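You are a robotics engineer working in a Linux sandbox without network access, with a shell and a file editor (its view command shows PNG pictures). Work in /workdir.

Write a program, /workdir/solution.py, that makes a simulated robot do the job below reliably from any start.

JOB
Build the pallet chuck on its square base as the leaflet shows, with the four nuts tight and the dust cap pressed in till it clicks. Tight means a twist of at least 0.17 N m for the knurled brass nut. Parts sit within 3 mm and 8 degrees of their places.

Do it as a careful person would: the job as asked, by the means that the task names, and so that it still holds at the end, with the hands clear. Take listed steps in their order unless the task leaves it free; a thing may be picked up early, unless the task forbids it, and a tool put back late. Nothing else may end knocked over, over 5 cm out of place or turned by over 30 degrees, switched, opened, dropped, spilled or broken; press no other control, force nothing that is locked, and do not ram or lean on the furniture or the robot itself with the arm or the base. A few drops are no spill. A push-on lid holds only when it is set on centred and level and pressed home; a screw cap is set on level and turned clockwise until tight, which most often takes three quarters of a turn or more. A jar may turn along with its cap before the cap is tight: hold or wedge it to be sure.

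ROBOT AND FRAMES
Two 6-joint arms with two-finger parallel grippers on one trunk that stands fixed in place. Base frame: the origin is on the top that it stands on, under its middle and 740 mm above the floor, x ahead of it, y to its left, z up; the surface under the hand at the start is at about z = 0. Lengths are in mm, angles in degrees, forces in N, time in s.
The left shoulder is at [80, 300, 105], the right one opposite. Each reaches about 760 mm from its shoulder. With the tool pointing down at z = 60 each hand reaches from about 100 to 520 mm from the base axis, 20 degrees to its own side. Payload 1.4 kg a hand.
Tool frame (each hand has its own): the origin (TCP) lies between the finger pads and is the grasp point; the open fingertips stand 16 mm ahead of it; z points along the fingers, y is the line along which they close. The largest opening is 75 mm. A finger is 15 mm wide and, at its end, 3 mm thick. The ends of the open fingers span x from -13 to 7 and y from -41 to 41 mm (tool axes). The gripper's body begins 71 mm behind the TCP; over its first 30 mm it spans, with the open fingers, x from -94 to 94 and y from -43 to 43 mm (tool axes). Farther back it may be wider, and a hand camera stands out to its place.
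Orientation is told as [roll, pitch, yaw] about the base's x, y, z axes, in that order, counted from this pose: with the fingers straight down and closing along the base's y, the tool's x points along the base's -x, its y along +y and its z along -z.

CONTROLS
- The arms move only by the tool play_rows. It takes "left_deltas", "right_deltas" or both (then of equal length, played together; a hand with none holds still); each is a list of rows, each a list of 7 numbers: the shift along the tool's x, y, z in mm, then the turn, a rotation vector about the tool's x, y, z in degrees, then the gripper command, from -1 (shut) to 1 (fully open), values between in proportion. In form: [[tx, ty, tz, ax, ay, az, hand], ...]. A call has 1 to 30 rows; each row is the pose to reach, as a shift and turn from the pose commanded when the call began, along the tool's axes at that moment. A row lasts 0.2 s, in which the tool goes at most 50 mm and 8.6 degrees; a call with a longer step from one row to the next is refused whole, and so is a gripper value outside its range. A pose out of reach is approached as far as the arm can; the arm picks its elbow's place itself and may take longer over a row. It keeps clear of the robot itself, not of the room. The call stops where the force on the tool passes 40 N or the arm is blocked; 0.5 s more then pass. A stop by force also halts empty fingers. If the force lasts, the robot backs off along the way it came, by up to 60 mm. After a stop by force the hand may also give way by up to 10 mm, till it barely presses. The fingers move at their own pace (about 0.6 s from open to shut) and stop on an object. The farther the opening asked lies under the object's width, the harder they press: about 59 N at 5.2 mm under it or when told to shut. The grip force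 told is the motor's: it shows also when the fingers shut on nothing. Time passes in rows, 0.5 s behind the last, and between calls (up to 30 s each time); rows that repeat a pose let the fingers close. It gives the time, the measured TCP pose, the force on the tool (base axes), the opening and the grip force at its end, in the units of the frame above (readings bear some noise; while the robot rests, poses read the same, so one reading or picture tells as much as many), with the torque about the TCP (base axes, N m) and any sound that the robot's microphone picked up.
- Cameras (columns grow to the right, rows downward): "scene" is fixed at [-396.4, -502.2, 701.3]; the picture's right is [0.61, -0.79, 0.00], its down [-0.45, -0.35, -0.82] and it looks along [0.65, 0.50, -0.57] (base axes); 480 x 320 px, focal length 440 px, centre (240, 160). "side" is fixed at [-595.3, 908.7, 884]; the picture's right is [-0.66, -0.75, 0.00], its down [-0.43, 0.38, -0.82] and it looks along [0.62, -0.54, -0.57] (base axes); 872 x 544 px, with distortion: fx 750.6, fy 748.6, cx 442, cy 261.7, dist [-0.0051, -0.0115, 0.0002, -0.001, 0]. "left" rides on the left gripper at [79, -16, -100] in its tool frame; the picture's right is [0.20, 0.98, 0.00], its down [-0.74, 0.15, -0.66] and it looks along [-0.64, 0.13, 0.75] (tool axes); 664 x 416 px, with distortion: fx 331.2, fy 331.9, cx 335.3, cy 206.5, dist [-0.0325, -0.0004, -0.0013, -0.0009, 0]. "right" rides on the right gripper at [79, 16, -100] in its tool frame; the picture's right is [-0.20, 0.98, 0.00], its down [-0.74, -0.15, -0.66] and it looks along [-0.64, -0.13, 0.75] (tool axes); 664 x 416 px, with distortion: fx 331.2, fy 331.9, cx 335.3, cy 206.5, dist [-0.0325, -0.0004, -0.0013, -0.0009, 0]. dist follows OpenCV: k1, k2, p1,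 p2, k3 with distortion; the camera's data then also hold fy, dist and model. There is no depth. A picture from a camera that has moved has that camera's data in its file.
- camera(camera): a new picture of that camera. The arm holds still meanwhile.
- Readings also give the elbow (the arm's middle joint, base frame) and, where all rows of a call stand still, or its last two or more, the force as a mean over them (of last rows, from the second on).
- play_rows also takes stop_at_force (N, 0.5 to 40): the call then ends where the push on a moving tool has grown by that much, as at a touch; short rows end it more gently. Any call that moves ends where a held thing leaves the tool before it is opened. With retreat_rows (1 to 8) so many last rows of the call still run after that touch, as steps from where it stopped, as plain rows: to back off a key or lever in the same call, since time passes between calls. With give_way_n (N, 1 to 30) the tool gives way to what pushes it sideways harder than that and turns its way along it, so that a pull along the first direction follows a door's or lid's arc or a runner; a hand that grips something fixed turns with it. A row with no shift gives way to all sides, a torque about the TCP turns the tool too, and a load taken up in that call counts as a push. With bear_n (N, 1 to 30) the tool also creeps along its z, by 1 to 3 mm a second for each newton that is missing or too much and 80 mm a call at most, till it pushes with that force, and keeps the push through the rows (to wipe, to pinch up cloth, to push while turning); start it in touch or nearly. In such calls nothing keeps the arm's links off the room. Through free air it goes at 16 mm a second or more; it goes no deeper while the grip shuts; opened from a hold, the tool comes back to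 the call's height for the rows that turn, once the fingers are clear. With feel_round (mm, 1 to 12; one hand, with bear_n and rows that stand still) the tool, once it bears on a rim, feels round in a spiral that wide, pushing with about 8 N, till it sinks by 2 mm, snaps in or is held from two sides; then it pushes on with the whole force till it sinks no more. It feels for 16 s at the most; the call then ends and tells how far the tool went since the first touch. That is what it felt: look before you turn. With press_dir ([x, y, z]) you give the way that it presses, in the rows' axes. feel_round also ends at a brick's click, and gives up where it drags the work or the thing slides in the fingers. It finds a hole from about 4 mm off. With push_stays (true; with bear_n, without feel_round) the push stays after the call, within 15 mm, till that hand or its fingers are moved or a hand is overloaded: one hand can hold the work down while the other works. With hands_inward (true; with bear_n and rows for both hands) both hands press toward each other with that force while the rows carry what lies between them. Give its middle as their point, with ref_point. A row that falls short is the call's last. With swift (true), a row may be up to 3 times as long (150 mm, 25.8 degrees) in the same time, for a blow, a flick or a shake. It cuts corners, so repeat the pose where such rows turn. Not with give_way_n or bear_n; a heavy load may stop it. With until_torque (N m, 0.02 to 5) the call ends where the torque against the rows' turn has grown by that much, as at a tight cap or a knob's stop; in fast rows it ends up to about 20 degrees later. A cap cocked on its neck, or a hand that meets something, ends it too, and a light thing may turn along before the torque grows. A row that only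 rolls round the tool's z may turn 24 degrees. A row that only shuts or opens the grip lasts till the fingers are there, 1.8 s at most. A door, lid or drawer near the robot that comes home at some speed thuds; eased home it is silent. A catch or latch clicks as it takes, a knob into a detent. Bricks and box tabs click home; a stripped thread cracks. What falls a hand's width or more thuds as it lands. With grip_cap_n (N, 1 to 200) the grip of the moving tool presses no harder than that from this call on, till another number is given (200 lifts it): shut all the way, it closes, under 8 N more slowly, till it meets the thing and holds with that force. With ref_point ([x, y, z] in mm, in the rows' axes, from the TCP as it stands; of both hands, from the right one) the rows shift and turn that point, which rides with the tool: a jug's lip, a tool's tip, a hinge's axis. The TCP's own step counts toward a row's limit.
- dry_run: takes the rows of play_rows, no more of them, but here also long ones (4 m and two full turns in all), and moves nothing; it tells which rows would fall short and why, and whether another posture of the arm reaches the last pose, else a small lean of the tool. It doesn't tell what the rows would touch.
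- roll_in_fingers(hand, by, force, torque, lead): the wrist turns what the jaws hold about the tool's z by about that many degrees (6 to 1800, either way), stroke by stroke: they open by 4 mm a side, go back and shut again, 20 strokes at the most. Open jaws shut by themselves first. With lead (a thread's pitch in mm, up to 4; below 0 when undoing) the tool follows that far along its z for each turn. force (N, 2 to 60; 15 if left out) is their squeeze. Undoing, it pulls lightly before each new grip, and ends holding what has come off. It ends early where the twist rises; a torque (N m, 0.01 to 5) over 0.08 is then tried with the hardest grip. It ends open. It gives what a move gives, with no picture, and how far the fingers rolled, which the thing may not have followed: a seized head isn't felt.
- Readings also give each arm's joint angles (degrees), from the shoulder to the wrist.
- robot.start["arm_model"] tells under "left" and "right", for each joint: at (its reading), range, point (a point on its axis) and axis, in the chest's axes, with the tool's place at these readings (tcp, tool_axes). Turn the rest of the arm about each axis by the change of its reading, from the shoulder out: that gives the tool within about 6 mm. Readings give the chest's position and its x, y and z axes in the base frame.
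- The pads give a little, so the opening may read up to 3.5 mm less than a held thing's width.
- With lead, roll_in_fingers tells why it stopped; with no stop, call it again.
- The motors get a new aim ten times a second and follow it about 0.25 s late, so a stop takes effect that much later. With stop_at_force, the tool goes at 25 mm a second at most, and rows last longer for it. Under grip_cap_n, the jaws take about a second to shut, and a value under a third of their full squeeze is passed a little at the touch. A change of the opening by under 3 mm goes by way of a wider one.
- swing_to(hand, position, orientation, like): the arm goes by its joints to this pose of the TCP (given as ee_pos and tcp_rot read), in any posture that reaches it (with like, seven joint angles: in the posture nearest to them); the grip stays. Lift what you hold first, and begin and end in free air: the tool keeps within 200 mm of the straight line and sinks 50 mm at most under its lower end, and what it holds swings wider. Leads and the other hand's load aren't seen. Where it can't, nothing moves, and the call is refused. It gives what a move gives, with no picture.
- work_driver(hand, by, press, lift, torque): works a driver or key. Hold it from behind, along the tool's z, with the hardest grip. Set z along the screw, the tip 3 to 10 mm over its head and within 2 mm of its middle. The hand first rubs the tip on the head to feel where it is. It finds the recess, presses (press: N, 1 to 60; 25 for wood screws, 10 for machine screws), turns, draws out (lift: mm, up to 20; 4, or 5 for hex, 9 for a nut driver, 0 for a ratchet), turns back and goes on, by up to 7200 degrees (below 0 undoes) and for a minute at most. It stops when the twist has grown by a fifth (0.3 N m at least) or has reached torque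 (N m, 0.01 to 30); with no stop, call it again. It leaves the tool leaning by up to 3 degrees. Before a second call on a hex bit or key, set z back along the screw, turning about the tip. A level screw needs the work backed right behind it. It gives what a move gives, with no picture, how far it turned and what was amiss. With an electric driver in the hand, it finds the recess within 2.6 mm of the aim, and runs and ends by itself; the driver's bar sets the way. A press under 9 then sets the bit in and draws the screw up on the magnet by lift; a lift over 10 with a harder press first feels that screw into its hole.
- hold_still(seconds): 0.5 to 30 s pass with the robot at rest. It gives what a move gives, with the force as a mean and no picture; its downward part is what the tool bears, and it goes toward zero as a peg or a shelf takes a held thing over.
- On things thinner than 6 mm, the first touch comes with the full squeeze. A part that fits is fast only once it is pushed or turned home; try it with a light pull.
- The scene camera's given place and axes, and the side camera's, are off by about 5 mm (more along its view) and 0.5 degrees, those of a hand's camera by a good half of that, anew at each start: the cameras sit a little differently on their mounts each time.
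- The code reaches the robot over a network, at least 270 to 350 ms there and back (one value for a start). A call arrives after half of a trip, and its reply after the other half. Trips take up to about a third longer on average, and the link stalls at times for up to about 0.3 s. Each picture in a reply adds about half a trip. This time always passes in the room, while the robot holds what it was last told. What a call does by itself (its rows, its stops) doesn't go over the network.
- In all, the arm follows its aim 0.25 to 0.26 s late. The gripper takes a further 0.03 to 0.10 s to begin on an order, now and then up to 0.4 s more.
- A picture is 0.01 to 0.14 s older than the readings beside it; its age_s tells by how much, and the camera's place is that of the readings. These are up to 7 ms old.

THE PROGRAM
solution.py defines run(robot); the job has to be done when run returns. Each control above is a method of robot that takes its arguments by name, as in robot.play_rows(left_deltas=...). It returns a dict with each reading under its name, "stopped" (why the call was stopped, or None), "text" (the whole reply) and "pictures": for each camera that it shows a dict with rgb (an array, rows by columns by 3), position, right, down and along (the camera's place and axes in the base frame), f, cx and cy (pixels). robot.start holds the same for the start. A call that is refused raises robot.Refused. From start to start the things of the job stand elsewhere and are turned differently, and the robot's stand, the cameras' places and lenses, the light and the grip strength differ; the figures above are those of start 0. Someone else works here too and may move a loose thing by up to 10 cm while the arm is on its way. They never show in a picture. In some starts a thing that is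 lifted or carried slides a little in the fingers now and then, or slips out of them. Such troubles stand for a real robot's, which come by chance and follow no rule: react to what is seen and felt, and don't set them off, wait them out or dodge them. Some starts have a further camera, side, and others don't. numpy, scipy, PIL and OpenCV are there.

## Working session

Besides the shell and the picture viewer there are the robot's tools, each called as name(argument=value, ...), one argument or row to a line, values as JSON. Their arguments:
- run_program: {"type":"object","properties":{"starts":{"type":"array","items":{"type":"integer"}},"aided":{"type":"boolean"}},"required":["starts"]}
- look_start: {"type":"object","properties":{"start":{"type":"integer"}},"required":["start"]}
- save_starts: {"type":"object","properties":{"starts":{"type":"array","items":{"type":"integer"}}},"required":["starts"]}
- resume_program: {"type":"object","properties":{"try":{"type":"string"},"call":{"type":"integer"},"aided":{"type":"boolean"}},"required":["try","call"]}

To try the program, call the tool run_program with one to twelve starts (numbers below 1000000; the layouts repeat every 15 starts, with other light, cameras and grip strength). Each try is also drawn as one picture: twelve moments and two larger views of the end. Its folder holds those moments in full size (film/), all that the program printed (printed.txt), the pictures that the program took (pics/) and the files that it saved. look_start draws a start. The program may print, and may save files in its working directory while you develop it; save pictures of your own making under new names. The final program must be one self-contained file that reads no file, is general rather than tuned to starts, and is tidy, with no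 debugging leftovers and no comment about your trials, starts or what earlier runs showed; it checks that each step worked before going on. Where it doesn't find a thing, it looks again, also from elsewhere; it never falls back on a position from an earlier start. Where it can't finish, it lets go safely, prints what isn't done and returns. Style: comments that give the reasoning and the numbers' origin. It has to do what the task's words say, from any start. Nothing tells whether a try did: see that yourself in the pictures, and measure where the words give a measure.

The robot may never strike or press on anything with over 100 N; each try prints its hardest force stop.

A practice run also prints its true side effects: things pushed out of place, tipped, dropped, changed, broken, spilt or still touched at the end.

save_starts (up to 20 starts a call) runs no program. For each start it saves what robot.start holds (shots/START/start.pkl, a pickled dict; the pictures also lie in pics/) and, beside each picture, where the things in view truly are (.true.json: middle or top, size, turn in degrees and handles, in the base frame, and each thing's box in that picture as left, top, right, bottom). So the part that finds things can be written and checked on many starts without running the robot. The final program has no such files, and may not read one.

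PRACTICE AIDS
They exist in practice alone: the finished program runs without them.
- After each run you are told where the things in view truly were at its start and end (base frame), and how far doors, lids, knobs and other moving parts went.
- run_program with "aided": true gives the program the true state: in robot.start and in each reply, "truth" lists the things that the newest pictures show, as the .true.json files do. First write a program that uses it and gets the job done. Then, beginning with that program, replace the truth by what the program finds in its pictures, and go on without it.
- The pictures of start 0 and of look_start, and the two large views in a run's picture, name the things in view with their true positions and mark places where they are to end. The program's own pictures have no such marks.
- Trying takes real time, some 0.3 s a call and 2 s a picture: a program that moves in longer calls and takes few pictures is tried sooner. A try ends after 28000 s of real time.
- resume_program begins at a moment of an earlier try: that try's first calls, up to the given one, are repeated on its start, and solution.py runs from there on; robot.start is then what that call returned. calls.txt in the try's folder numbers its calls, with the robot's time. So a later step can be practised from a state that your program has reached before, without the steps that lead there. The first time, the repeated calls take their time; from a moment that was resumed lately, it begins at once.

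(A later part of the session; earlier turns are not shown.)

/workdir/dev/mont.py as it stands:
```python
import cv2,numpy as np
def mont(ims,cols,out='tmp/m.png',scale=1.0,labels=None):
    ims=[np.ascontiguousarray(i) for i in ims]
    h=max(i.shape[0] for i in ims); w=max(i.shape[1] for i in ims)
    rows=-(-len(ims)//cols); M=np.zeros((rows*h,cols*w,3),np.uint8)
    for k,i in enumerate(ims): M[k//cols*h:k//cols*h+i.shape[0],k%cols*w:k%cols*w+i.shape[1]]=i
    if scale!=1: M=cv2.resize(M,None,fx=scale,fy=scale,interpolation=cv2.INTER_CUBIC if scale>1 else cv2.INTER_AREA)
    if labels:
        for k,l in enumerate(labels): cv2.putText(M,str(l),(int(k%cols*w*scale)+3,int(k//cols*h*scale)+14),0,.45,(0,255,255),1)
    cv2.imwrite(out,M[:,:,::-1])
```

```bash
cd /workdir && cat dev/build.py dev/brief.py dev/lib.py tmp/v1.py dev/x_drop.py; ls dev
```

```text
"""python dev/build.py [final] limit=MINUTES [exp=FILE] [resume=runs/X/state_N.pkl]"""
import sys,glob,zlib,base64,re
a=dict((x.split('=')+[1])[:2] for x in sys.argv[1:])
s='\n\n\n'.join(open(f).read().strip('\n') for f in sorted(glob.glob('/workdir/src/*.py')))+'\n'
if 'final' in a: s=''.join(l for l in s.splitlines(True) if not l.rstrip().endswith('# dev'))
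else:
    s+=open('/workdir/dev/tail.py').read()
    s+='RESUME = '+(repr((int(re.findall(r'state_(\d+)',a['resume'])[0]),base64.b64encode(zlib.compress(open(a['resume'],'rb').read())))) if 'resume' in a else 'None')+'\n'
    s+=f'LIMIT = {int(a["limit"])*60}\n'
    if 'exp' in a: s+=open(a['exp']).read()
compile(s,'solution.py','exec');open('/workdir/solution.py','w').write(s);print(len(s.splitlines()),'lines',len(s),'bytes')
"""python dev/brief.py RUN from to : compact log"""
import sys,re
out=[]
for l in open(f'/workdir/runs/{sys.argv[1]}/log.txt',errors='ignore'):
    w=l.split()
    if not w or not w[0].isdigit() or not int(sys.argv[2])<=int(w[0])<=int(sys.argv[3]): continue
    br=[' '.join(x.split()) for x in re.findall(r'\[([^\]]*)\]',l)];t=w[1]
    if t=='!!' or t=='CHECKPOINT': continue
    if t in('down','rub'): out.append(f'{t[0]}{float(w[2]):.1f}'+(f'/F{br[-1].split()[-1]}' if 'F' in sys.argv else ''))
    elif t=='above': out.append(f'A{float(w[2]):.1f}({br[0]})')
    elif t=='held': b=br[0].split();out.append(f'\n {w[0]}held{w[2]}/{w[4]}({b[0]} {b[2]} {b[4]})')
    elif t=='base': out.append(f'base{w[2]}')
    elif t=='grip': out.append(f'grip({" ".join(br[0].split()[:3])}){w[-1]}')
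    elif t=='pick': out.append(f'{w[0]}pick{w[2]}({" ".join(br[0].split()[:3])})')
    else: out.append('\n'+' '.join(w)[:120])
print(re.sub(r'\b0\.','.',' '.join(out)))
import pickle,glob,sys,time,os
sys.path.insert(0,'/workdir/dev')
from mont import mont
for _f in sorted(glob.glob('/workdir/src/*.py')): exec(compile(open(_f).read(),_f,'exec'))
np.set_printoptions(suppress=True,precision=2,linewidth=200,legacy='1.25')
def readpose(r,h):
    T=shift(*r[h+'_ee_pos']);T[:3,:3]=Rotation.from_euler('xyz',r[h+'_tcp_rot'],degrees=True).as_matrix();return T@DOWN
def campose(p):
    T=shift(*p['position']);T[:3,:3]=Rotation.from_matrix(np.array([p['right'],p['down'],p['along']]).T).as_matrix();return T
def draw(v,items,scale=2,crop=None,mask=False,flip=True):
    im=v.rgb.copy()
    if mask: im[v.open<.5]=im[v.open<.5]//2+np.uint8([0,0,90])
    im=cv2.resize(im,None,fx=scale,fy=scale,interpolation=cv2.INTER_CUBIC);U=[]
    for k,(sh,T) in enumerate(items):
        rows=v.edges(sh,T)[0];uv=(v.project(apply(T,rows[:,:3]))+.5)*scale-.5
        for u in uv: cv2.circle(im,(int(round(u[0])),int(round(u[1]))),1 if scale>2 else 0,[(0,255,0),(255,0,255),(0,255,255)][k%3],-1)
    if crop:
        sh,T=items[0];c=(v.project(apply(T,[0,0,sh.height/2]))*scale).astype(int)
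        x=np.clip(c[0]-crop//2,0,im.shape[1]-crop);y=np.clip(c[1]-crop//2,0,im.shape[0]-crop);im=im[y:y+crop,x:x+crop]
    return im[::-1,::-1]
def truthposes(st,log=()):
    out=[]
    for t in st['truth']+[t for l in log for t in l['c'].get('truth',[])]:
        k=[k for k in KINDS if k.name in t['name']]
        if not k: continue
        k=k[0];T=shift(*t['centre'][:2],k.rests)@turn(z=t['yaw'])@shift(0,6.5*(k is BASE))
        if not any(k is k2 and norm(T[:2,3]-T2[:2,3])<5 for k2,T2 in out): out.append((k,T))
    return out
class _U(pickle.Unpickler):
    def persistent_load(self, p):
        return None if p == 'robot' else globals()[p[1:]] if p[0] == 'c' else KINDS[int(p[1:])] if p[0] == 'k' else KINDS[int(p[1:])].shape
def load(f): return _U(open(f,'rb')).load()
def loadjob(f):
    job=load(f);job.__dict__.setdefault('finds',[]);[a.__dict__.setdefault('caution',0) for a in job.arms];job.clutter=np.float32(job.CELL*distance_transform_edt(np.arange(50)>=job.clutter[...,None]));return job
def loadtr(f):
    d,items,m=load(f);png=d['png']
    if isinstance(png,str): png=load(os.path.join(os.path.dirname(os.path.dirname(f)),png))[0]['png']
    v=View(dict(rgb=cv2.imdecode(png,1),f=d['focal'][0],fy=d['focal'][1],cx=d['centre'][0]+.5,cy=d['centre'][1]+.5,dist=d['distortion']),d['pose'],m['wood'])
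    v.open=np.float32(np.unpackbits(d['open']).reshape(v.open.shape));return v,items,m
def say(*a): print(*a)
def trace(tag,v,items,fit=None,*more): print(tag,*(np.round([fit.score,fit.shown],2) if fit else ()),*more)
def state(a): return ''
def checkpoint(j): pass
import json
def picview(job,run,f):
    p=json.load(open(f));p['rgb']=cv2.imread(f[:-4]+'png')[...,::-1].copy();h=f.split('_')[-1][:-5];arm=[a for a in job.arms if a.name==h][0]
    best=None
    if not hasattr(arm,'given'):
        st=pickle.load(open('shots/0/start.pkl','rb'));arm.given=inv(readpose(st,h))@campose(st['pictures'][h])
    q=arm.linkage.inverse(campose(p)@inv(arm.given))
    v=View(p,arm.mount,arm.window.wood);v.block_hand(2);v.shot=Shot(arm,q,0);v.pose=v.shot.pose();return v
def picviews(job,run,a,b):
    num=lambda f:int(re.findall(r'(\d+)[_.]',os.path.basename(f))[0])
    calls=[int(l.split()[0]) for l in open(f'runs/{run}/texts.txt') if l.split()[1]=='camera']
    fs=sorted([f for f in glob.glob(f'runs/{run}/pics/*.json') if num(f)>0 and 'true' not in f],key=num)
    return [picview(job,run,f) for f,c in zip(fs,calls) if a<=c<=b]
import subprocess,cv2,numpy as np,sys
rows=[]
for a in sys.argv[2:]:
    run,*p=a.split(',')
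    subprocess.run(['python','dev/show.py',run,*p,*sys.argv[1].split()]);rows.append(cv2.imread('tmp/m.png'))
w=max(r.shape[1] for r in rows);cv2.imwrite('tmp/m.png',np.vstack([np.pad(r,((0,0),(0,w-r.shape[1]),(0,0))) for r in rows]))

def experiment(job):
    job.survey(); checkpoint(job)
    rng = np.random.default_rng(int(abs(job.base.pose[0, 3]) * 10))
    order = [STEPS[1], STEPS[7], NUTS]
    k = int(rng.integers(3))
    for step in order[k:] + order[:k]:
        kind = step.kind
        try:
            things = [t for t in job.loose if t.kind is kind and not t.fallen]
            things = [things[int(rng.integers(len(things)))]]
            plan = job.plan(step, things, job.free_spots(kind, things[0].pose[:3, 3] * .7 + .3 * job.base.pose[:3, 3], things[0]), 40)
            say('PLAN', kind.name, plan.cost, plan.arm.name, plan.thing.pose[:2, 3])
            if plan.cost > 100: continue
            job.pick(step, plan); arm = plan.arm
            tool = job.over(arm, plan.seat, 28); job.travel(arm, arm.eased(tool))
            for axis in ((0, 1), (0, -1), (1, 0), (-1, 0)):
                way = turn(z=bearing(tool[:3, 3] - arm.linkage.foot))[:3, :3] @ [*axis, 0]
                t = about(tool[:3, 3], turn(*way * (62 if kind is NUT else 45))) @ tool
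                q = arm.flaws.posture(t)
                if q is not None and job.strain(arm, t, 5, 30, None) < 25: break
            else: q = arm.q
            arm.play([q, q]); arm.grip(36); arm.play([q]); arm.play([arm.eased(shift(z=30) @ tool)]); arm.grip(0, 30)
            say('DROPPED', kind.name, t[:3, 3])
            job.recover()
        except Trouble as e:
            say('TROUBLE in setup', e); job.recover()
        others = [t for t in job.loose if t.kind is kind]
        def fix():
            if job.missing(kind) and not (job.last_seen is not None and job.look_round(step, job.last_seen)): raise Hopeless('not found')
            t = job.loose[-1]
            for _ in range(3):
                if t.fallen: t = job.relay(step, job.righting(t))
            job.forget(t); job.look_round(step, t.pose[:3, 3])
            say('RESULT', kind.name, job.missing(kind), tilt_of(job.loose[-1].pose))
        job.TRIES = 3
        try: job.persist(fix)
        except Trouble as e: say('GAVE UP', e); job.recover()
    job.stand_clear()
brief.py
build.py
e1.py
e2.py
ed.py
ex.py
hunt.py
kin.py
lib.py
mock.py
mon.sh
mont.py
replay.py
show.py
stat.py
tail.py
vis.py
x_drop.py
```

```bash
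cd /workdir && cat dev/show.py dev/tail.py; ls -d runs/020* ; cat runs/020*54*/printed.txt | cut -c1-200
```

```text
"""python dev/show.py RUN pattern... [s=scale c=crop n=cols raw=1]"""
exec(open('/workdir/dev/lib.py').read())
if os.path.exists("/workdir/tmp/m.png"): os.remove("/workdir/tmp/m.png")
a=dict(x.split('=') for x in sys.argv[2:] if '=' in x);pats=[x for x in sys.argv[2:] if '=' not in x]
fs=[f for p in pats for f in sorted(glob.glob(f'/workdir/runs/{sys.argv[1]}/tr/{p}*.pkl'))]
ims=[];L=[]
for f in fs:
    v,items,m=loadtr(f);sc=float(a.get('s',2));c=int(a.get('c',0))
    im=cv2.resize(v.rgb,None,fx=sc,fy=sc,interpolation=cv2.INTER_CUBIC);cen=np.array([332,208])*sc
    for k,(sh,T) in enumerate(items):
        rows=v.edges(sh,T,[it for j,it in enumerate(items) if j!=k])[0]
        if not len(rows): continue
        uv=(v.project(apply(T,rows[:,:3]))+.5)*sc-.5
        if k==0: cen=(uv.max(0)+uv.min(0))/2
        if 'raw' not in a:
            for u in uv: cv2.circle(im,(int(round(u[0])),int(round(u[1]))),1 if sc>2 else 0,[(0,255,0),(255,0,255),(0,255,255)][k%3],-1)
    if 'tip' in a: cen=v.project(apply(m['tool'],[0,0,15]))*sc
    if c:
        x=int(np.clip(cen[0]-c//2,0,im.shape[1]-c));y=int(np.clip(cen[1]-c//2,0,im.shape[0]-c));im=im[y:y+c,x:x+c]
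    ims.append(im[::-1,::-1]);L.append(f.split('/')[-3].split('start')[1]+':'+os.path.basename(f)[:-4])
mont(ims,int(a.get('n',4)),labels=L);print(len(ims))


# ---- development hooks
cv2.setNumThreads(1)
import pickle, os, time, traceback, io, sys
np.set_printoptions(suppress=True, precision=1, linewidth=200, legacy='1.25')
_T0 = time.time(); _N = [0, 0]; _LOG = open('log.txt', 'w'); _R = []
def say(*a):
    print(f'{_N[0]}', *[f'{x:.2f}' if isinstance(x, (float, np.floating)) else ' '.join(str(x).split()) if isinstance(x, np.ndarray) else x for x in a], file=_LOG, flush=True)
def state(arm):
    lag = (arm.linkage.forward(arm.q) - arm.linkage.forward(arm.aim))[:3, 3]
    return ' '.join(f'lag{lag} F{np.array(arm.reply[arm.name + "_wrist_force"]).round()} w{arm.opening}'.split())
def offset(job, arm, seat):
    return (DOWN[:3, :3] @ arm.tool[:3, :3].T @ ((arm.tool @ arm.held.pose - job.base.pose @ shift(z=job.height(arm) - seat[2, 3]) @ seat)[:3, 3]))[:2]
def trace(tag, v, items, fit=None, *more):
    say(tag, *((fit.score, fit.shown) if fit else ()), *more)
    _N[1] += 1
    os.makedirs('tr', exist_ok=True)
    v2 = dict(pose=v.pose, focal=v.focal, centre=v.centre, distortion=v.distortion, open=np.packbits(v.open > .5), png=cv2.imencode('.png', v.rgb)[1] if getattr(v, 'saved', None) is None else v.saved)
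    name = f'tr/{_N[0]:04d}_{_N[1]:04d}_{tag}.pkl'
    if getattr(v, 'saved', None) is None: v.saved = name
    arm = v.shot.arm
    _dump((v2, items, dict(arm=arm.name, tool=arm.tool, opening=arm.opening, wood=arm.window.wood)), name)
class _P(pickle.Pickler):
    def persistent_id(self, o):
        if isinstance(o, _Proxy): return 'robot'
        if isinstance(o, type) and globals().get(o.__name__) is o and o.__module__ == __name__: return 'c' + o.__name__
        for i, k in enumerate(KINDS):
            if o is k: return f'k{i}'
            if o is k.shape: return f's{i}'
class _U(pickle.Unpickler):
    def persistent_load(self, p):
        return _R[0] if p == 'robot' else globals()[p[1:]] if p[0] == 'c' else KINDS[int(p[1:])] if p[0] == 'k' else KINDS[int(p[1:])].shape
def _dump(o, name):
    with open(name, 'wb') as f: _P(f).dump(o)
def checkpoint(job):
    if job.clutter is None: return
    for a in job.arms:
        for k in ('rgb', 'light', 'grain', 'colours'): a.window.__dict__.pop(k, None)
    c = job.clutter; job.clutter = np.uint8((c == 0).sum(2))
    _dump(job, f'state_{_N[0]}.pkl'); job.clutter = c
    say('CHECKPOINT real', round(time.time() - _T0), 'sim', round(_R[0].time), 'cpu', round(time.process_time()), 'MB', __import__('resource').getrusage(0).ru_maxrss // 1024)
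class _Abort(BaseException): pass
class _Proxy:
    def __init__(self, r): self.r = r; self.start = r.start; self.Refused = r.Refused; self.time = 0; self.txt = open('texts.txt', 'w')
    def __getattr__(self, k):
        def call(**kw):
            if time.time() - _T0 > LIMIT: raise _Abort('GUARD: real time is up')
            try: rep = getattr(self.r, k)(**kw)
            except self.Refused as e:
                say('REFUSED', k, e); raise
            _N[0] += 1; self.time = rep.get('time', self.time)
            extra = [l for l in rep['text'].split('\n') if not l.startswith(('left_', 'right_', 'chest', 'time'))]
            print(_N[0], k, {a: b for a, b in kw.items() if 'deltas' not in a}, extra, file=self.txt, flush=True)
            if rep.get('stopped') or 'sound' in rep['text'] or (k != 'dry_run' and any('joints allow' not in l and l != 'taken' for l in extra)): say('  !!', k, extra)
            return rep
        return call
_run = run
def run(robot):
    say('ENV', {k: v for k, v in os.environ.items() if 'THREADS' in k}, cv2.getNumThreads())
    robot = _Proxy(robot); _R.append(robot)
    try:
        if RESUME:
            job = _U(io.BytesIO(__import__('zlib').decompress(__import__('base64').b64decode(RESUME[1])))).load(); _N[0] = RESUME[0]
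            job.clutter = np.float32(job.CELL * distance_transform_edt(np.arange(50) >= job.clutter[..., None]))
            (globals().get('experiment') or Job.build)(job)
        elif 'experiment' in globals():
            experiment(Job(robot))
        else: _run(robot)
    except (Exception, _Abort):
        say(traceback.format_exc()); print(traceback.format_exc()[-300:])
    say('END real', round(time.time() - _T0), 'sim', round(robot.time))
runs/020_start45
runs/020_start46
runs/020_start47
runs/020_start48
runs/020_start49
runs/020_start50
runs/020_start51
runs/020_start53
runs/020_start54
runs/020_start56
runs/020_start57
runs/020_start59
Trying again: the cover does not go in.
Trying again: the nut is not where it was.
Trying again: the right arm stopped: stopped in row 9 (right hand): the held thing left the tool; the commanded pose is now the measured one.
Trying again: the nut does not show in its place.
Giving up: a nut is nowhere to be seen.
Not done: nut not fitted, key block not fitted, dust cap not fitted.
```

```bash
cd /workdir && export OMP_NUM_THREADS=1 OPENBLAS_NUM_THREADS=1; grep -n "PLAN nut\|TROUBLE\|FOUND\|RIGHT\| done" runs/020_start54/log.txt | cut -c1-150 | sed -n 10,40p; echo; grep -n "PLAN nut\|TROUBLE\|FOUND\|RIGHT\| done" runs/020_start51/log.txt | cut -c1-150 | sed -n 10,40p
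```

```text
193:376 done 0.71 0.96 [ 0.3 0.5 0.7 0.9 -1. 0.2]
246:440 TROUBLE the cover does not go in [ 24. 20.2 -5.6 -12.4 1.4 -14.2]
272:479 done 0.84 0.70 [ 0. 0. -0. -0. -0. 0.]
274:479 PLAN nut 0.48 0.48 True right [ 188.5 -400.2] 0.00 22
287:502 done 0.74 0.95 [-0.1 -0.1 -0.1 0.1 -0. 0. ]
289:502 PLAN nut 0.63 0.63 True right [ 213.3 -289.7] 0.00 22
291:504 TROUBLE the nut is not where it was [ -3.5 -13.1 44.7 -29.6 1. -23.6]
296:511 FOUND nut [ 145.2 -292.2 0.5] 0.53
297:511 PLAN nut 0.75 0.75 True right [ 207.9 -106.5] 0.00 22
311:537 done 0.72 0.95 [ 0.3 -0.2 0.2 -0.4 0. 0. ]
313:537 PLAN nut 2.31 2.31 True right [ 476.2 -184.5] 0.00 22
326:566 done 0.67 0.95 [ 0.1 -0.1 1.3 1.9 0.2 0. ]
328:566 PLAN nut 10.90 10.90 True right [ 145.2 -292.2] 24.00 22
334:575 TROUBLE the right arm stopped: stopped in row 9 (right hand): the held thing left the tool; the commanded pose is now the measured one [-12.6 
340:587 FOUND nut [ 267.6 -349.9 -0.4] 0.41
341:587 PLAN nut 1.39 1.39 True right [ 267.6 -349.9] 8.00 22
355:612 done 0.21 0.95 [-0. -0.3 1.5 2. 0.7 0. ]
356:612 TROUBLE the nut does not show in its place [ 29. 28.2 -20.3 -14.9 1.8 -0. ]
507:813 TROUBLE a nut is nowhere to be seen [ 27.8 19.8 -16.9 -7. 2.5 -63. ]

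199:341 done 0.66 0.96 [-0.1 0.1 -1.7 -1.1 0.1 0. ]
222:372 done 0.76 0.74 [ 0. -0.1 -0. -0. 0. 0. ]
224:372 PLAN nut 0.59 0.59 True left [137.3 42. ] 0.00 22
237:397 done 0.73 0.97 [ 0.1 -0.1 -0.4 -0. 0.5 -0. ]
239:397 PLAN nut 1.31 1.31 True right [ 102.9 -136.8] 0.00 22
253:422 done 0.77 0.95 [-0.2 0.3 1.4 1.5 -0.6 0. ]
255:422 PLAN nut 2.98 2.98 True right [ 271.9 -209.5] 16.00 22
261:433 TROUBLE the right arm stopped: stopped in row 9 (right hand): the held thing left the tool; the commanded pose is now the measured one [ 44.6 
275:445 PLAN nut 12.76 12.76 True right [ 136.5 -308.6] 33.00 22
289:468 done 0.91 0.79 [ 0. -0.2 -0.1 -0.3 -0.8 0.3]
302:512 FOUND nut [ 303.6 -206.8 11.2] 87.83
303:512 RIGHT 1.59 right 43.00 6.43 21.97 [ 260. -312.1 1.3]
311:533 PLAN nut 5.61 5.61 True right [ 259.6 -311.1] 24.00 22
325:557 done 0.22 1.00 [ 0. -0.1 -1.2 0.8 -0.6 0. ]
326:557 TROUBLE the nut does not show in its place [ 61.1 45.6 -48.5 -21.4 3.4 6.3]
474:752 TROUBLE a nut is nowhere to be seen [-44.4 -9.5 15.1 -4.8 1.4 55.9]
```

```bash
cd /workdir && export OMP_NUM_THREADS=1 OPENBLAS_NUM_THREADS=1; python dev/brief.py 020_start54 537 613; python dev/brief.py 020_start51 533 558; python tmp/v1.py "s=4 c=400 n=5 raw=1" 020_start54,05[34]*pick,0566*done 020_start54,056*pick,057*pick,05[89]*pick,0612*done 020_start51,051*pick,053*pick,0557*done
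```

```text
base0.76 
537 done .72 .95 [ .3 -.2 .2 -.4 . . ] 
537 PLAN nut 2.31 2.31 True right [ 476.2 -184.5] .00 22 539pick0.67(.8 .2 .) 541pick0.64(-.1 -. .1) grip(.4 -.6 -1.4)w20.9 
 549held0.64/.63(-.2 -.1 1.2) 
 551held0.64/.64(-. -. -.6) base0.84 
 554held0.63/.63(-. -. -.3) base0.82 A83.0(-.3 -.3) d81.5 d75.4 base0.80 
566 done .67 .95 [ .1 -.1 1.3 1.9 .2 . ] 
566 PLAN nut 10.90 10.90 True right [ 145.2 -292.2] 24.00 22 568pick0.73(-. -. .1) 570pick0.76(.3 .1 -.) grip(.3 -.5 1.2)w20.2 
 574held0.81/.80(-.3 -. -1.) 
575 TROUBLE the right arm stopped: stopped in row 9 (right hand): the held thing left the tool; the commanded pose is no 
587 spot [ 314.1 -229.5 46. ] .01 -.29 [ 321.1 -239.1 51.4] 90.02 
587 spot [ 266.1 -349.5 6. ] .78 .78 [ 267.5 -350. 6.6] .41 
587 hunt 
587 hunt 
587 hunt 
587 FOUND nut [ 267.6 -349.9 -.4] .41 
587 PLAN nut 1.39 1.39 True right [ 267.6 -349.9] 8.00 22 589pick0.65(.5 .5 -.) 591pick0.55(-.1 .1 -.) grip(-.6 -.1 .)w20.5 
 597held0.65/.64(-.8 -.1 1.) 
 599held0.69/.69(-. -. -.5) base0.79 
 602held0.70/.70(. . .1) base0.79 A82.6(-.1 -.2) d79.9 d76.5 d76.9 base0.68 
612 done .21 .95 [-. -.3 1.5 2. .7 . ] 
612 TROUBLE the nut does not show in its place [ 29. 28.2 -20.3 -14.9 1.8 -. ]

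533 PLAN nut 5.61 5.61 True right [ 259.6 -311.1] 24.00 22 535pick0.70(2.5 1.2 .6) 537pick0.72(-.3 -.3 -.3) grip(.9 -.5 .7)w20.9 
 541held0.85/.85(.3 -. .5) 
 543held0.72/.72(. -. .1) base0.79 
 547held0.73/.73(-. -. .) base0.75 A82.9(-.4 .1) d80.5 d76.8 d74.5 base0.60 
557 done .22 1.00 [ . -.1 -1.2 .8 -.6 . ] 
557 TROUBLE the nut does not show in its place [ 61.1 45.6 -48.5 -21.4 3.4 6.3]
3
5
5
```

View /workdir/tmp/m.png

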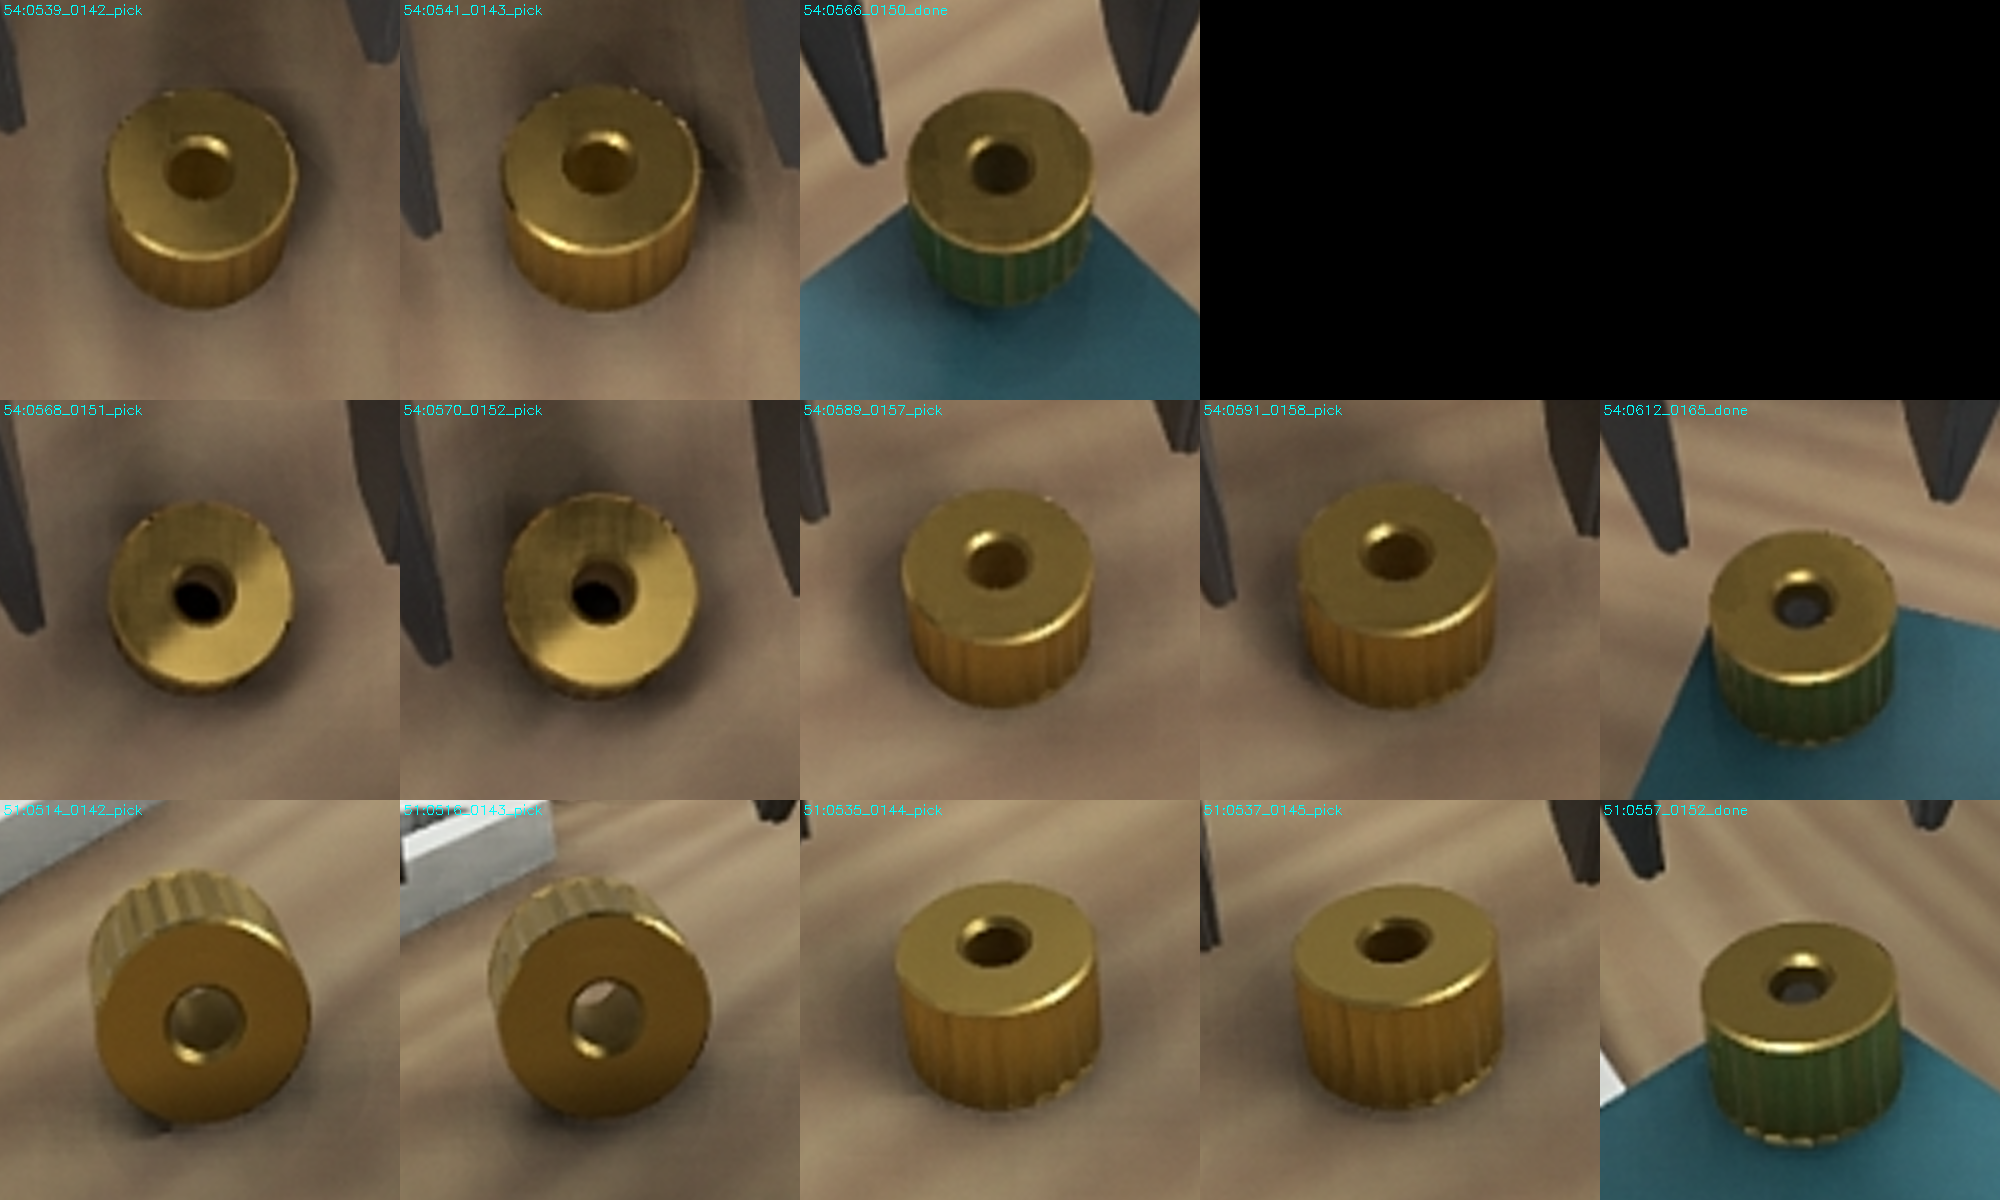

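```bash
cd /workdir && find runs/020_start54 -maxdepth 1 -not -name 'state_*' | head -20; find runs/020_start54/film -type f | head -40 | tr '\n' ' '; for r in 45 46 47 48 49 50 51 53 54 56 57 59; do echo "== $r"; grep "FOUND\|RIGHT\|left the tool;.*\[" runs/020_start$r/log.txt | grep -v '!!' | cut -c1-90; done
```

```text
runs/020_start54
runs/020_start54/log.txt
runs/020_start54/film
runs/020_start54/calls.txt
runs/020_start54/solution.py
runs/020_start54/texts.txt
runs/020_start54/tr
runs/020_start54/printed.txt
runs/020_start54/pics
runs/020_start54/film.png
runs/020_start54/film/08_885s.png runs/020_start54/film/11_1463s.png runs/020_start54/film/06_521s.png runs/020_start54/film/01_35s.png runs/020_start54/film/05_339s.png runs/020_start54/film/00_0s.png runs/020_start54/film/03_176s.png runs/020_start54/film/04_244s.png runs/020_start54/film/10_1296s.png runs/020_start54/film/09_1042s.png runs/020_start54/film/02_97s.png runs/020_start54/film/07_718s.png == 45
393 FOUND nut [262.5 -83.4 -0.3] 0.52
702 TROUBLE the left arm stopped: stopped in row 11 (left hand): the held thing left the t
== 46
371 FOUND piston [558.7 453.9 -0.5] 1.02
756 TROUBLE the left arm stopped: stopped in row 9 (left hand): the held thing left the to
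888 TROUBLE the left arm stopped: stopped in row 8 (left hand): the held thing left the to
926 TROUBLE the right arm stopped: stopped in row 9 (right hand): the held thing left the 
955 TROUBLE the left arm stopped: stopped in row 8 (left hand): the held thing left the to
== 47
421 FOUND nut [ 455. -432.2 -0.3] 0.68
1018 TROUBLE the left arm stopped: stopped in row 8 (left hand): the held thing left the t
1047 TROUBLE the left arm stopped: stopped in row 10 (left hand): the held thing left the 
== 48
320 FOUND cover [ 433. -110. 0.9] 0.40
753 TROUBLE the right arm stopped: stopped in row 9 (right hand): the held thing left the 
== 49
977 TROUBLE the left arm stopped: stopped in row 8 (left hand): the held thing left the to
== 50
== 51
433 TROUBLE the right arm stopped: stopped in row 9 (right hand): the held thing left the 
512 FOUND nut [ 303.6 -206.8 11.2] 87.83
512 RIGHT 1.59 right 43.00 6.43 21.97 [ 260. -312.1 1.3]
== 53
314 FOUND piston [334.8 348.2 -0.2] 1.11
349 FOUND piston [373.8 66.2 48.4] 3.33
653 TROUBLE the left arm stopped: stopped in row 7 (left hand): the held thing left the to
== 54
511 FOUND nut [ 145.2 -292.2 0.5] 0.53
575 TROUBLE the right arm stopped: stopped in row 9 (right hand): the held thing left the 
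587 FOUND nut [ 267.6 -349.9 -0.4] 0.41
== 56
349 FOUND piston [ 374.3 -174.1 46.1] 1.21
359 FOUND ball cage [472. 231.8 -0. ] 1.04
== 57
727 TROUBLE the left arm stopped: stopped in row 8 (left hand): the held thing left the to
== 59
1164 TROUBLE the left arm stopped: stopped in row 5 (left hand): the held thing left the t
```

```bash
cd /workdir && python dev/brief.py 020_start46 735 775 | cut -c1-130; echo; python dev/brief.py 020_start45 690 712 | cut -c1-130; tail -3 runs/020_start54/calls.txt | cut -c1-300; find runs/020_start54/pics -name '*true*' | head -3
```

```text
735 twist 12 [ 5. 10. 5.] .20 lag[-.1 -.1 -1.4] F[ 4. -2. 1.] w20.4 
736 stroke [-6. 1. 9.] lag[-.1 1.1 -.5] F[ 2. -1. 2.] w20.7 1326.50 base0.77 
738 nut .71 1.00 70.21 1329.80 
740 twist 2 [-25. -31. 5.] -.33 lag[ .6 .6 -1.3] F[-1. 1. -.] w20.8 
741 twist 4 [-10. -9. 2.] -.08 lag[ 1. 1.1 -1.3] F[-5. 1. 1.] w20.8 
742 twist 6 [-23. -36. 2.] -.05 lag[ .5 .5 -1.3] F[-4. 2. .] w20.8 
743 twist 8 [ 8. 14. -2.] .38 lag[-.3 . -1.4] F[-4. . -1.] w20.8 
744 twist 10 [-12. -6. 6.] .21 lag[ .4 .9 -1.4] F[-2. . .] w20.8 
745 twist 12 [-14. -6. 3.] .22 lag[ .2 .9 -1.3] F[-2. 1. .] w20.8 
746 stroke [-11. -4. 13.] lag[-1.5 .6 -.5] F[-. -1. 1.] w21.2 1342.00 base0.76 
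748 nut .66 1.00 70.04 1345.30 
750 twist 2 [ -1. -35. 30.] .97 lag[-.4 -1.4 -2.2] F[-6. 2. -.] w20.7 
751 twist 4 [ 6. 11. 19.] 1.94 lag[-.5 -1.4 -1.9] F[-2. 1. .] w20.7 
752 twist 6 [-2. 13. 27.] 1.84 lag[-.8 -1.6 -1.9] F[-5. 1. .] w20.6 
753 twist 8 [ 9. 13. 27.] 1.84 lag[-.5 -1.2 -2. ] F[-1. -1. -.] w20.6 
754 twist 10 [-5. -5. 23.] 1.76 lag[-.7 -1.3 -2. ] F[-2. 1. -.] w20.7 
755 twist 12 [ 9. 10. 24.] 1.95 lag[-.7 -1.2 -2. ] F[-2. -1. -.] w20.7 
756 TROUBLE the left arm stopped: stopped in row 9 (left hand): the held thing left the tool; the commanded pose is now  
759 STROKE left 20 .00 base0.78 
763 nut .73 1.00 69.86 1367.90 
768 twist 2 [ -8. -38. 29.] 1.50 lag[-.7 .4 -1. ] F[-4. 1. -.] w20.5 
769 twist 4 [ 9. 7. 29.] 2.38 lag[-.4 .7 -.9] F[-2. -1. -.] w20.5 
770 twist 6 [ 8. 3. 29.] 2.04 lag[-.2 .9 -.7] F[-. . -.] w20.5 
771 twist 8 [ 1. -9. 41.] 2.53 lag[-.9 -. -1. ] F[-5. 2. 1.] w20.5 
774 STROKE right 21 .00


690 STROKE left 21 .00 base0.79 
692 nut .73 1.00 70.80 1187.40 
696 twist 2 [-31. -34. 7.] .88 lag[-.3 .3 -.3] F[-3. 2. -1.] w20.5 
697 twist 4 [-17. -20. 16.] .83 lag[-.1 .4 -.3] F[-2. 1. -2.] w20.5 
698 twist 6 [-7. 21. 11.] 1.22 lag[-.2 .4 -.3] F[-2. 2. -3.] w20.5 
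699 twist 8 [16. 22. 16.] 1.57 lag[-.2 .3 -.3] F[-1. 1. -1.] w20.5 
700 twist 10 [-22. -23. 17.] 1.07 lag[-. .6 -.3] F[-3. 1. -2.] w20.5 
701 twist 12 [-10. -6. 17.] 1.42 lag[-. .3 -.3] F[-1. 1. -1.] w20.5 
702 TROUBLE the left arm stopped: stopped in row 11 (left hand): the held thing left the tool; the commanded pose is now 
705 STROKE left 21 .00 base0.78 
709 nut .71 1.00 70.79 1213.10 
712 twist 2 [ 14. -13. 36.] 1.61 lag[.3 .3 .6] F[-5. -1. -.] w20.4
813 1453.2 s camera
814 1459.4 s play_rows
815 1463.1 s play_rows
```

```bash
cd /workdir && awk '$1>=602 && $1<=612' runs/020_start54/log.txt | cut -c1-170; echo; awk '$1>=547 && $1<=557' runs/020_start51/log.txt | cut -c1-170; cat > tmp/nutstat.py <<'E'
import glob,re,sys
for f in sorted(glob.glob('runs/0[12]*/log.txt')):
    on=False;out=[]
    for l in open(f,errors='ignore'):
        w=l.split()
        if len(w)<3: continue
        if w[1]=='PLAN': 
            on=w[2]=='nut'
            if on: out.append('| t'+w[-2][:-3])
        if on and w[1]=='down': out.append(w[2][:-1])
        if on and w[1]=='done': out.append('ok' if float(w[2])>.35 else 'BAD')
        if on and w[1]=='TROUBLE' and 'left the tool' in l: out.append('SLIP')
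        if w[1]=='STROKE': on=False
    if out and '019' not in f: print(f[5:17],' '.join(out))
E
python tmp/nutstat.py
```

```text
602 held 0.70 0.60 0.70 [ 0. -0. 0. -0. 0.1 0. ]
602 base 0.79 0.35 [ 0.1 0. -0.2 -0. -0.1 -0. ]
605 above 82.64 [-0.1 -0.2] lag[-0.2 0.5 -3.3] F[ 2. 1. -1.] w20.5
606 down 79.86 [-0.1 -0.2] lag[-0.2 0.4 -2.1] F[3. 2. 2.] w20.5
607 down 76.50 [ 0.2 -0.3] lag[ 0.2 -0.1 -1.5] F[ 0. -0. 0.] w20.5
608 down 76.86 [ 0.1 -0.1] lag[0.1 0. 0.8] F[-1. -1. -0.] w20.5
612 base 0.68 0.35 [0.4 0.4 0.3 0. 0.1 0. ]
612 done 0.21 0.95 [-0. -0.3 1.5 2. 0.7 0. ]
612 TROUBLE the nut does not show in its place [ 29. 28.2 -20.3 -14.9 1.8 -0. ]

547 held 0.73 0.62 0.73 [-0. -0.1 -0. -0. 0. 0. ]
547 base 0.75 0.28 [-0.8 0.8 0.1 0.1 -0. 0.1]
550 above 82.94 [-0.4 0.1] lag[-0.5 -1. -4.9] F[2. 1. 0.] w20.9
551 down 80.47 [0.8 0.2] lag[-0.6 -0.2 -3.2] F[0. 2. 1.] w20.9
552 down 76.77 [0.1 0.4] lag[ 0.1 -0.5 -2.9] F[2. 4. 0.] w20.9
553 down 74.46 [0.3 0.1] lag[-0.6 0. -2.9] F[0. 2. 0.] w20.9
557 base 0.60 0.22 [-0.2 0. -0.3 -0.1 0. 0.2]
557 done 0.22 1.00 [ 0. -0.1 -1.2 0.8 -0.6 0. ]
557 TROUBLE the nut does not show in its place [ 61.1 45.6 -48.5 -21.4 3.4 6.3]
010_start0/l | t0
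011_start0/l | t0 | t0 81.3 78.3 75.7 75.5 75.5 75.2
012_start0/l | t0
013_start0/l | t0 | t0 80.8 78.2 75.9
014_start0/l | t0 | t0 81.3 78.8 76.4 76.2 ok | t0 80.3 77.8 75.1 ok | t0 81.8 78.0 75.3 ok | t0 82.1 80.6 76.7 76.6 ok
017_start35/ | t0 78.7 75.7 ok | t0 80.1 76.2 ok | t0 83.1 79.6 75.4 ok | t16 77.1 77.0 ok
017_start36/ | t0 78.9 76.0 ok | t0 80.3 76.1 ok | t16 84.0 ok | t33 | t33 | t33 | t33 | t33 | t33 | t33 | t33 | t33
017_start37/ | t0 79.4 76.4 ok | t0 79.9 76.7 75.4 ok | t8 81.1 77.6 75.9 ok | t8 81.6 81.0 81.0 76.6 75.8 ok
017_start38/ | t0 82.2 78.8 75.2 ok | t0 82.0 80.2 75.6 ok | t8 80.6 77.1 75.5 ok | t16 80.1 76.1 ok
017_start40/ | t0 79.5 75.9 ok | t0 78.9 75.5 ok | t0 80.3 76.2 ok | t24 79.9 75.6 ok
017_start41/ | t0 80.5 75.5 ok | t0 79.9 75.9 ok | t12
017_start42/ | t0 80.6 75.7 ok | t0 80.2 75.9 ok | t0 82.1 76.3 ok | t8 | t8 77.9 76.3 ok
017_start43/ | t0 79.7 75.3 ok | t0 80.0 74.8 ok | t8 80.3 75.8 ok | t8 78.7 76.0 ok
017_start44/ | t0 78.6 77.6 75.3 ok | t8 80.5 75.4 ok | t8 77.5 75.3 ok | t16 77.5 76.3 ok
020_start45/ | t0 79.7 75.7 ok | t0 | t8 76.3 ok | t0 79.9 78.1 76.0 ok | t0 78.9 77.0 75.8 ok
020_start46/ | t0 79.9 77.8 75.8 ok | t0 77.1 75.4 ok | t8 77.3 77.1 ok | t8 80.7 75.5 ok
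020_start47/ | t0 80.0 76.3 ok | t8 | t8 82.7 79.2 75.3 ok | t16 80.4 78.7 75.8 ok | t33 81.4 75.8 ok
020_start48/ | t0 81.3 77.0 76.1 ok | t0 80.4 75.9 ok | t0 81.8 77.5 75.9 ok | t8 76.6 75.8 ok
020_start49/ | t0 80.0 75.9 ok | t0 79.7 75.7 ok | t16 78.2 75.6 ok | t8 80.4 78.9 75.1 ok
020_start50/ | t0 78.5 75.8 ok | t0 81.5 81.2 77.3 75.9 ok | t0 78.3 75.7 ok | t16 77.3 76.4 ok
020_start51/ | t0 79.6 75.9 ok | t0 80.9 76.7 76.7 ok | t16 SLIP | t33 81.1 77.4 75.0 ok 23.3 12.8 3.6 3.0 | t24 80.4 76.7 74.4 BAD
020_start53/ | t0 80.5 77.8 74.9 ok | t0 79.9 76.0 ok | t8 80.3 77.3 77.1 ok | t16 79.8 75.6 ok
020_start54/ | t0 80.5 76.4 ok | t0 | t0 81.9 76.9 75.3 ok | t0 81.4 75.4 ok | t24 SLIP | t8 79.8 76.5 76.8 BAD
020_start56/ | t0 80.0 75.7 ok | t0 79.2 76.5 75.6 ok | t24 80.4 78.2 76.0 ok | t24 81.2 74.7 ok
020_start57/ | t0 80.8 75.8 ok | t0 80.7 76.4 ok | t0 80.7 76.3 ok | t8 82.5 77.3 75.3 ok
020_start59/ | t0 80.9 76.7 75.7 ok | t8 81.2 79.6 75.9 ok | t8 79.2 77.1 77.0 ok | t16 79.3 75.2 ok
```

```bash
cd /workdir && grep -n "TROUBLE\|PLAN key" runs/020_start49/log.txt | cut -c1-220; python dev/brief.py 020_start49 1120 1300 F | cut -c1-200 | tail -40; cat runs/020_start49/printed.txt | cut -c1-250
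```

```text
650:977 TROUBLE the left arm stopped: stopped in row 8 (left hand): the held thing left the tool; the commanded pose is now the measured one [-32. 34.7 -23.9 -13.2 -4. -19.6]
718:1080 PLAN key block 1.78 1.78 True right [ 216.8 -251.1] 8.00 12
735:1102 PLAN key block 2.47 2.47 True right [ 293.3 -154. ] 8.00 12
751:1124 PLAN key block 4.44 4.44 True right [ 475.1 -327. ] 16.00 12
767:1151 PLAN key block 25.49 85.07 False right [ 619.8 -304.9] 33.00 20
769:1152 TROUBLE the right arm stopped: stopped in row 25 (right hand): the force on the tool passed its limit at 40 N (the readings are from after the stop); the commanded pose is now the measured one [ -4.6 55.8 -52.7 
771:1153 PLAN key block 31.96 85.07 False right [ 619.8 -304.9] 33.00 20
775:1156 TROUBLE something holds the right arm back [ -16.5 56.3 -59.4 -14.7 42.7 -109.9]
777:1157 PLAN key block 35.91 85.07 False right [ 619.8 -304.9] 40.00 20
779:1158 TROUBLE something holds the right arm back [ -18. 54.5 -50.3 -23.3 52.6 -108.8]
781:1159 PLAN key block 43.04 85.07 False right [ 619.8 -304.9] 40.00 20
783:1160 TROUBLE something holds the right arm back [ -17.9 53.9 -49.2 -24.3 52.6 -109.1]
785:1161 PLAN key block 50.16 85.07 False right [ 619.8 -304.9] 40.00 20
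787:1162 TROUBLE something holds the right arm back [ -17.8 54.1 -49.7 -23.7 52.2 -108.9]
789:1163 PLAN key block 57.29 85.07 False right [ 619.8 -304.9] 40.00 20
791:1164 TROUBLE something holds the right arm back [ -17.7 54. -49.3 -24.3 52.7 -109.2]
793:1165 PLAN key block 64.41 85.07 False right [ 619.8 -304.9] 40.00 20
795:1166 TROUBLE something holds the right arm back [ -17.6 53.9 -49.1 -24.3 52.7 -109.2]
797:1167 PLAN key block 71.53 85.07 False right [ 619.8 -304.9] 40.00 20
799:1168 TROUBLE something holds the right arm back [ -16.3 55.6 -47.4 -18.1 52.3 -108.2]
801:1169 PLAN key block 78.66 85.07 False right [ 619.8 -304.9] 40.00 20
803:1170 TROUBLE the right arm stopped: stopped in row 10 (right hand): the force on the tool passed its limit at 40 N (the readings are from after the stop); the commanded pose is now the measured one [ -17.1 58.5 -49.1
d64.0/F2. base0.65 
1124 done .67 .77 [-. -. 1.3 -.1 1.7 -.2] 
1124 PLAN key block 4.44 4.44 True right [ 475.1 -327. ] 16.00 12 1126pick0.69(.4 -1.4 -.1) 1128pick0.71(-.6 .1 -.3) grip(.6 -.3 1.2)w11.4 
 1134held0.64/.60(-.6 -.1 -1.9) 
 1136held0.59/.59(-.2 -.1 .2) base0.70 
 1140held0.64/.54(1.4 -1.5 2.6) base0.67 A72.7(-.4 -.1) d67.2/F0. d64.8/F3. d64.8/F1. base0.69 
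1151 done .64 .72 [ . -. .5 -.3 1.5 -.5] 
1151 PLAN key block 25.49 85.07 False right [ 619.8 -304.9] 33.00 20 
1152 TROUBLE the right arm stopped: stopped in row 25 (right hand): the force on the tool passed its limit at 40 N (the  
1153 PLAN key block 31.96 85.07 False right [ 619.8 -304.9] 33.00 20 
1156 TROUBLE something holds the right arm back [ -16.5 56.3 -59.4 -14.7 42.7 -109.9] 
1157 PLAN key block 35.91 85.07 False right [ 619.8 -304.9] 40.00 20 
1158 TROUBLE something holds the right arm back [ -18. 54.5 -50.3 -23.3 52.6 -108.8] 
1159 PLAN key block 43.04 85.07 False right [ 619.8 -304.9] 40.00 20 
1160 TROUBLE something holds the right arm back [ -17.9 53.9 -49.2 -24.3 52.6 -109.1] 
1161 PLAN key block 50.16 85.07 False right [ 619.8 -304.9] 40.00 20 
1162 TROUBLE something holds the right arm back [ -17.8 54.1 -49.7 -23.7 52.2 -108.9] 
1163 PLAN key block 57.29 85.07 False right [ 619.8 -304.9] 40.00 20 
1164 TROUBLE something holds the right arm back [ -17.7 54. -49.3 -24.3 52.7 -109.2] 
1165 PLAN key block 64.41 85.07 False right [ 619.8 -304.9] 40.00 20 
1166 TROUBLE something holds the right arm back [ -17.6 53.9 -49.1 -24.3 52.7 -109.2] 
1167 PLAN key block 71.53 85.07 False right [ 619.8 -304.9] 40.00 20 
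1168 TROUBLE something holds the right arm back [ -16.3 55.6 -47.4 -18.1 52.3 -108.2] 
1169 PLAN key block 78.66 85.07 False right [ 619.8 -304.9] 40.00 20 
1170 TROUBLE the right arm stopped: stopped in row 10 (right hand): the force on the tool passed its limit at 40 N (the  
1174 END real 4086 sim 2077
Trying again: the left arm stopped: stopped in row 8 (left hand): the held thing left the tool; the commanded pose is now the measured one.
Trying again: the right arm stopped: stopped in row 25 (right hand): the force on the tool passed its limit at 40 N (the readings are from after the stop); the commanded pose is now the measured one.
Trying again: something holds the right arm back.
Trying again: something holds the right arm back.
Trying again: something holds the right arm back.
Trying again: something holds the right arm back.
Trying again: something holds the right arm back.
Trying again: something holds the right arm back.
Trying again: something holds the right arm back.
Giving up: the right arm stopped: stopped in row 10 (right hand): the force on the tool passed its limit at 40 N (the readings are from after the stop); the commanded pose is now the measured one.
Not done: key block not fitted, dust cap not fitted.
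```

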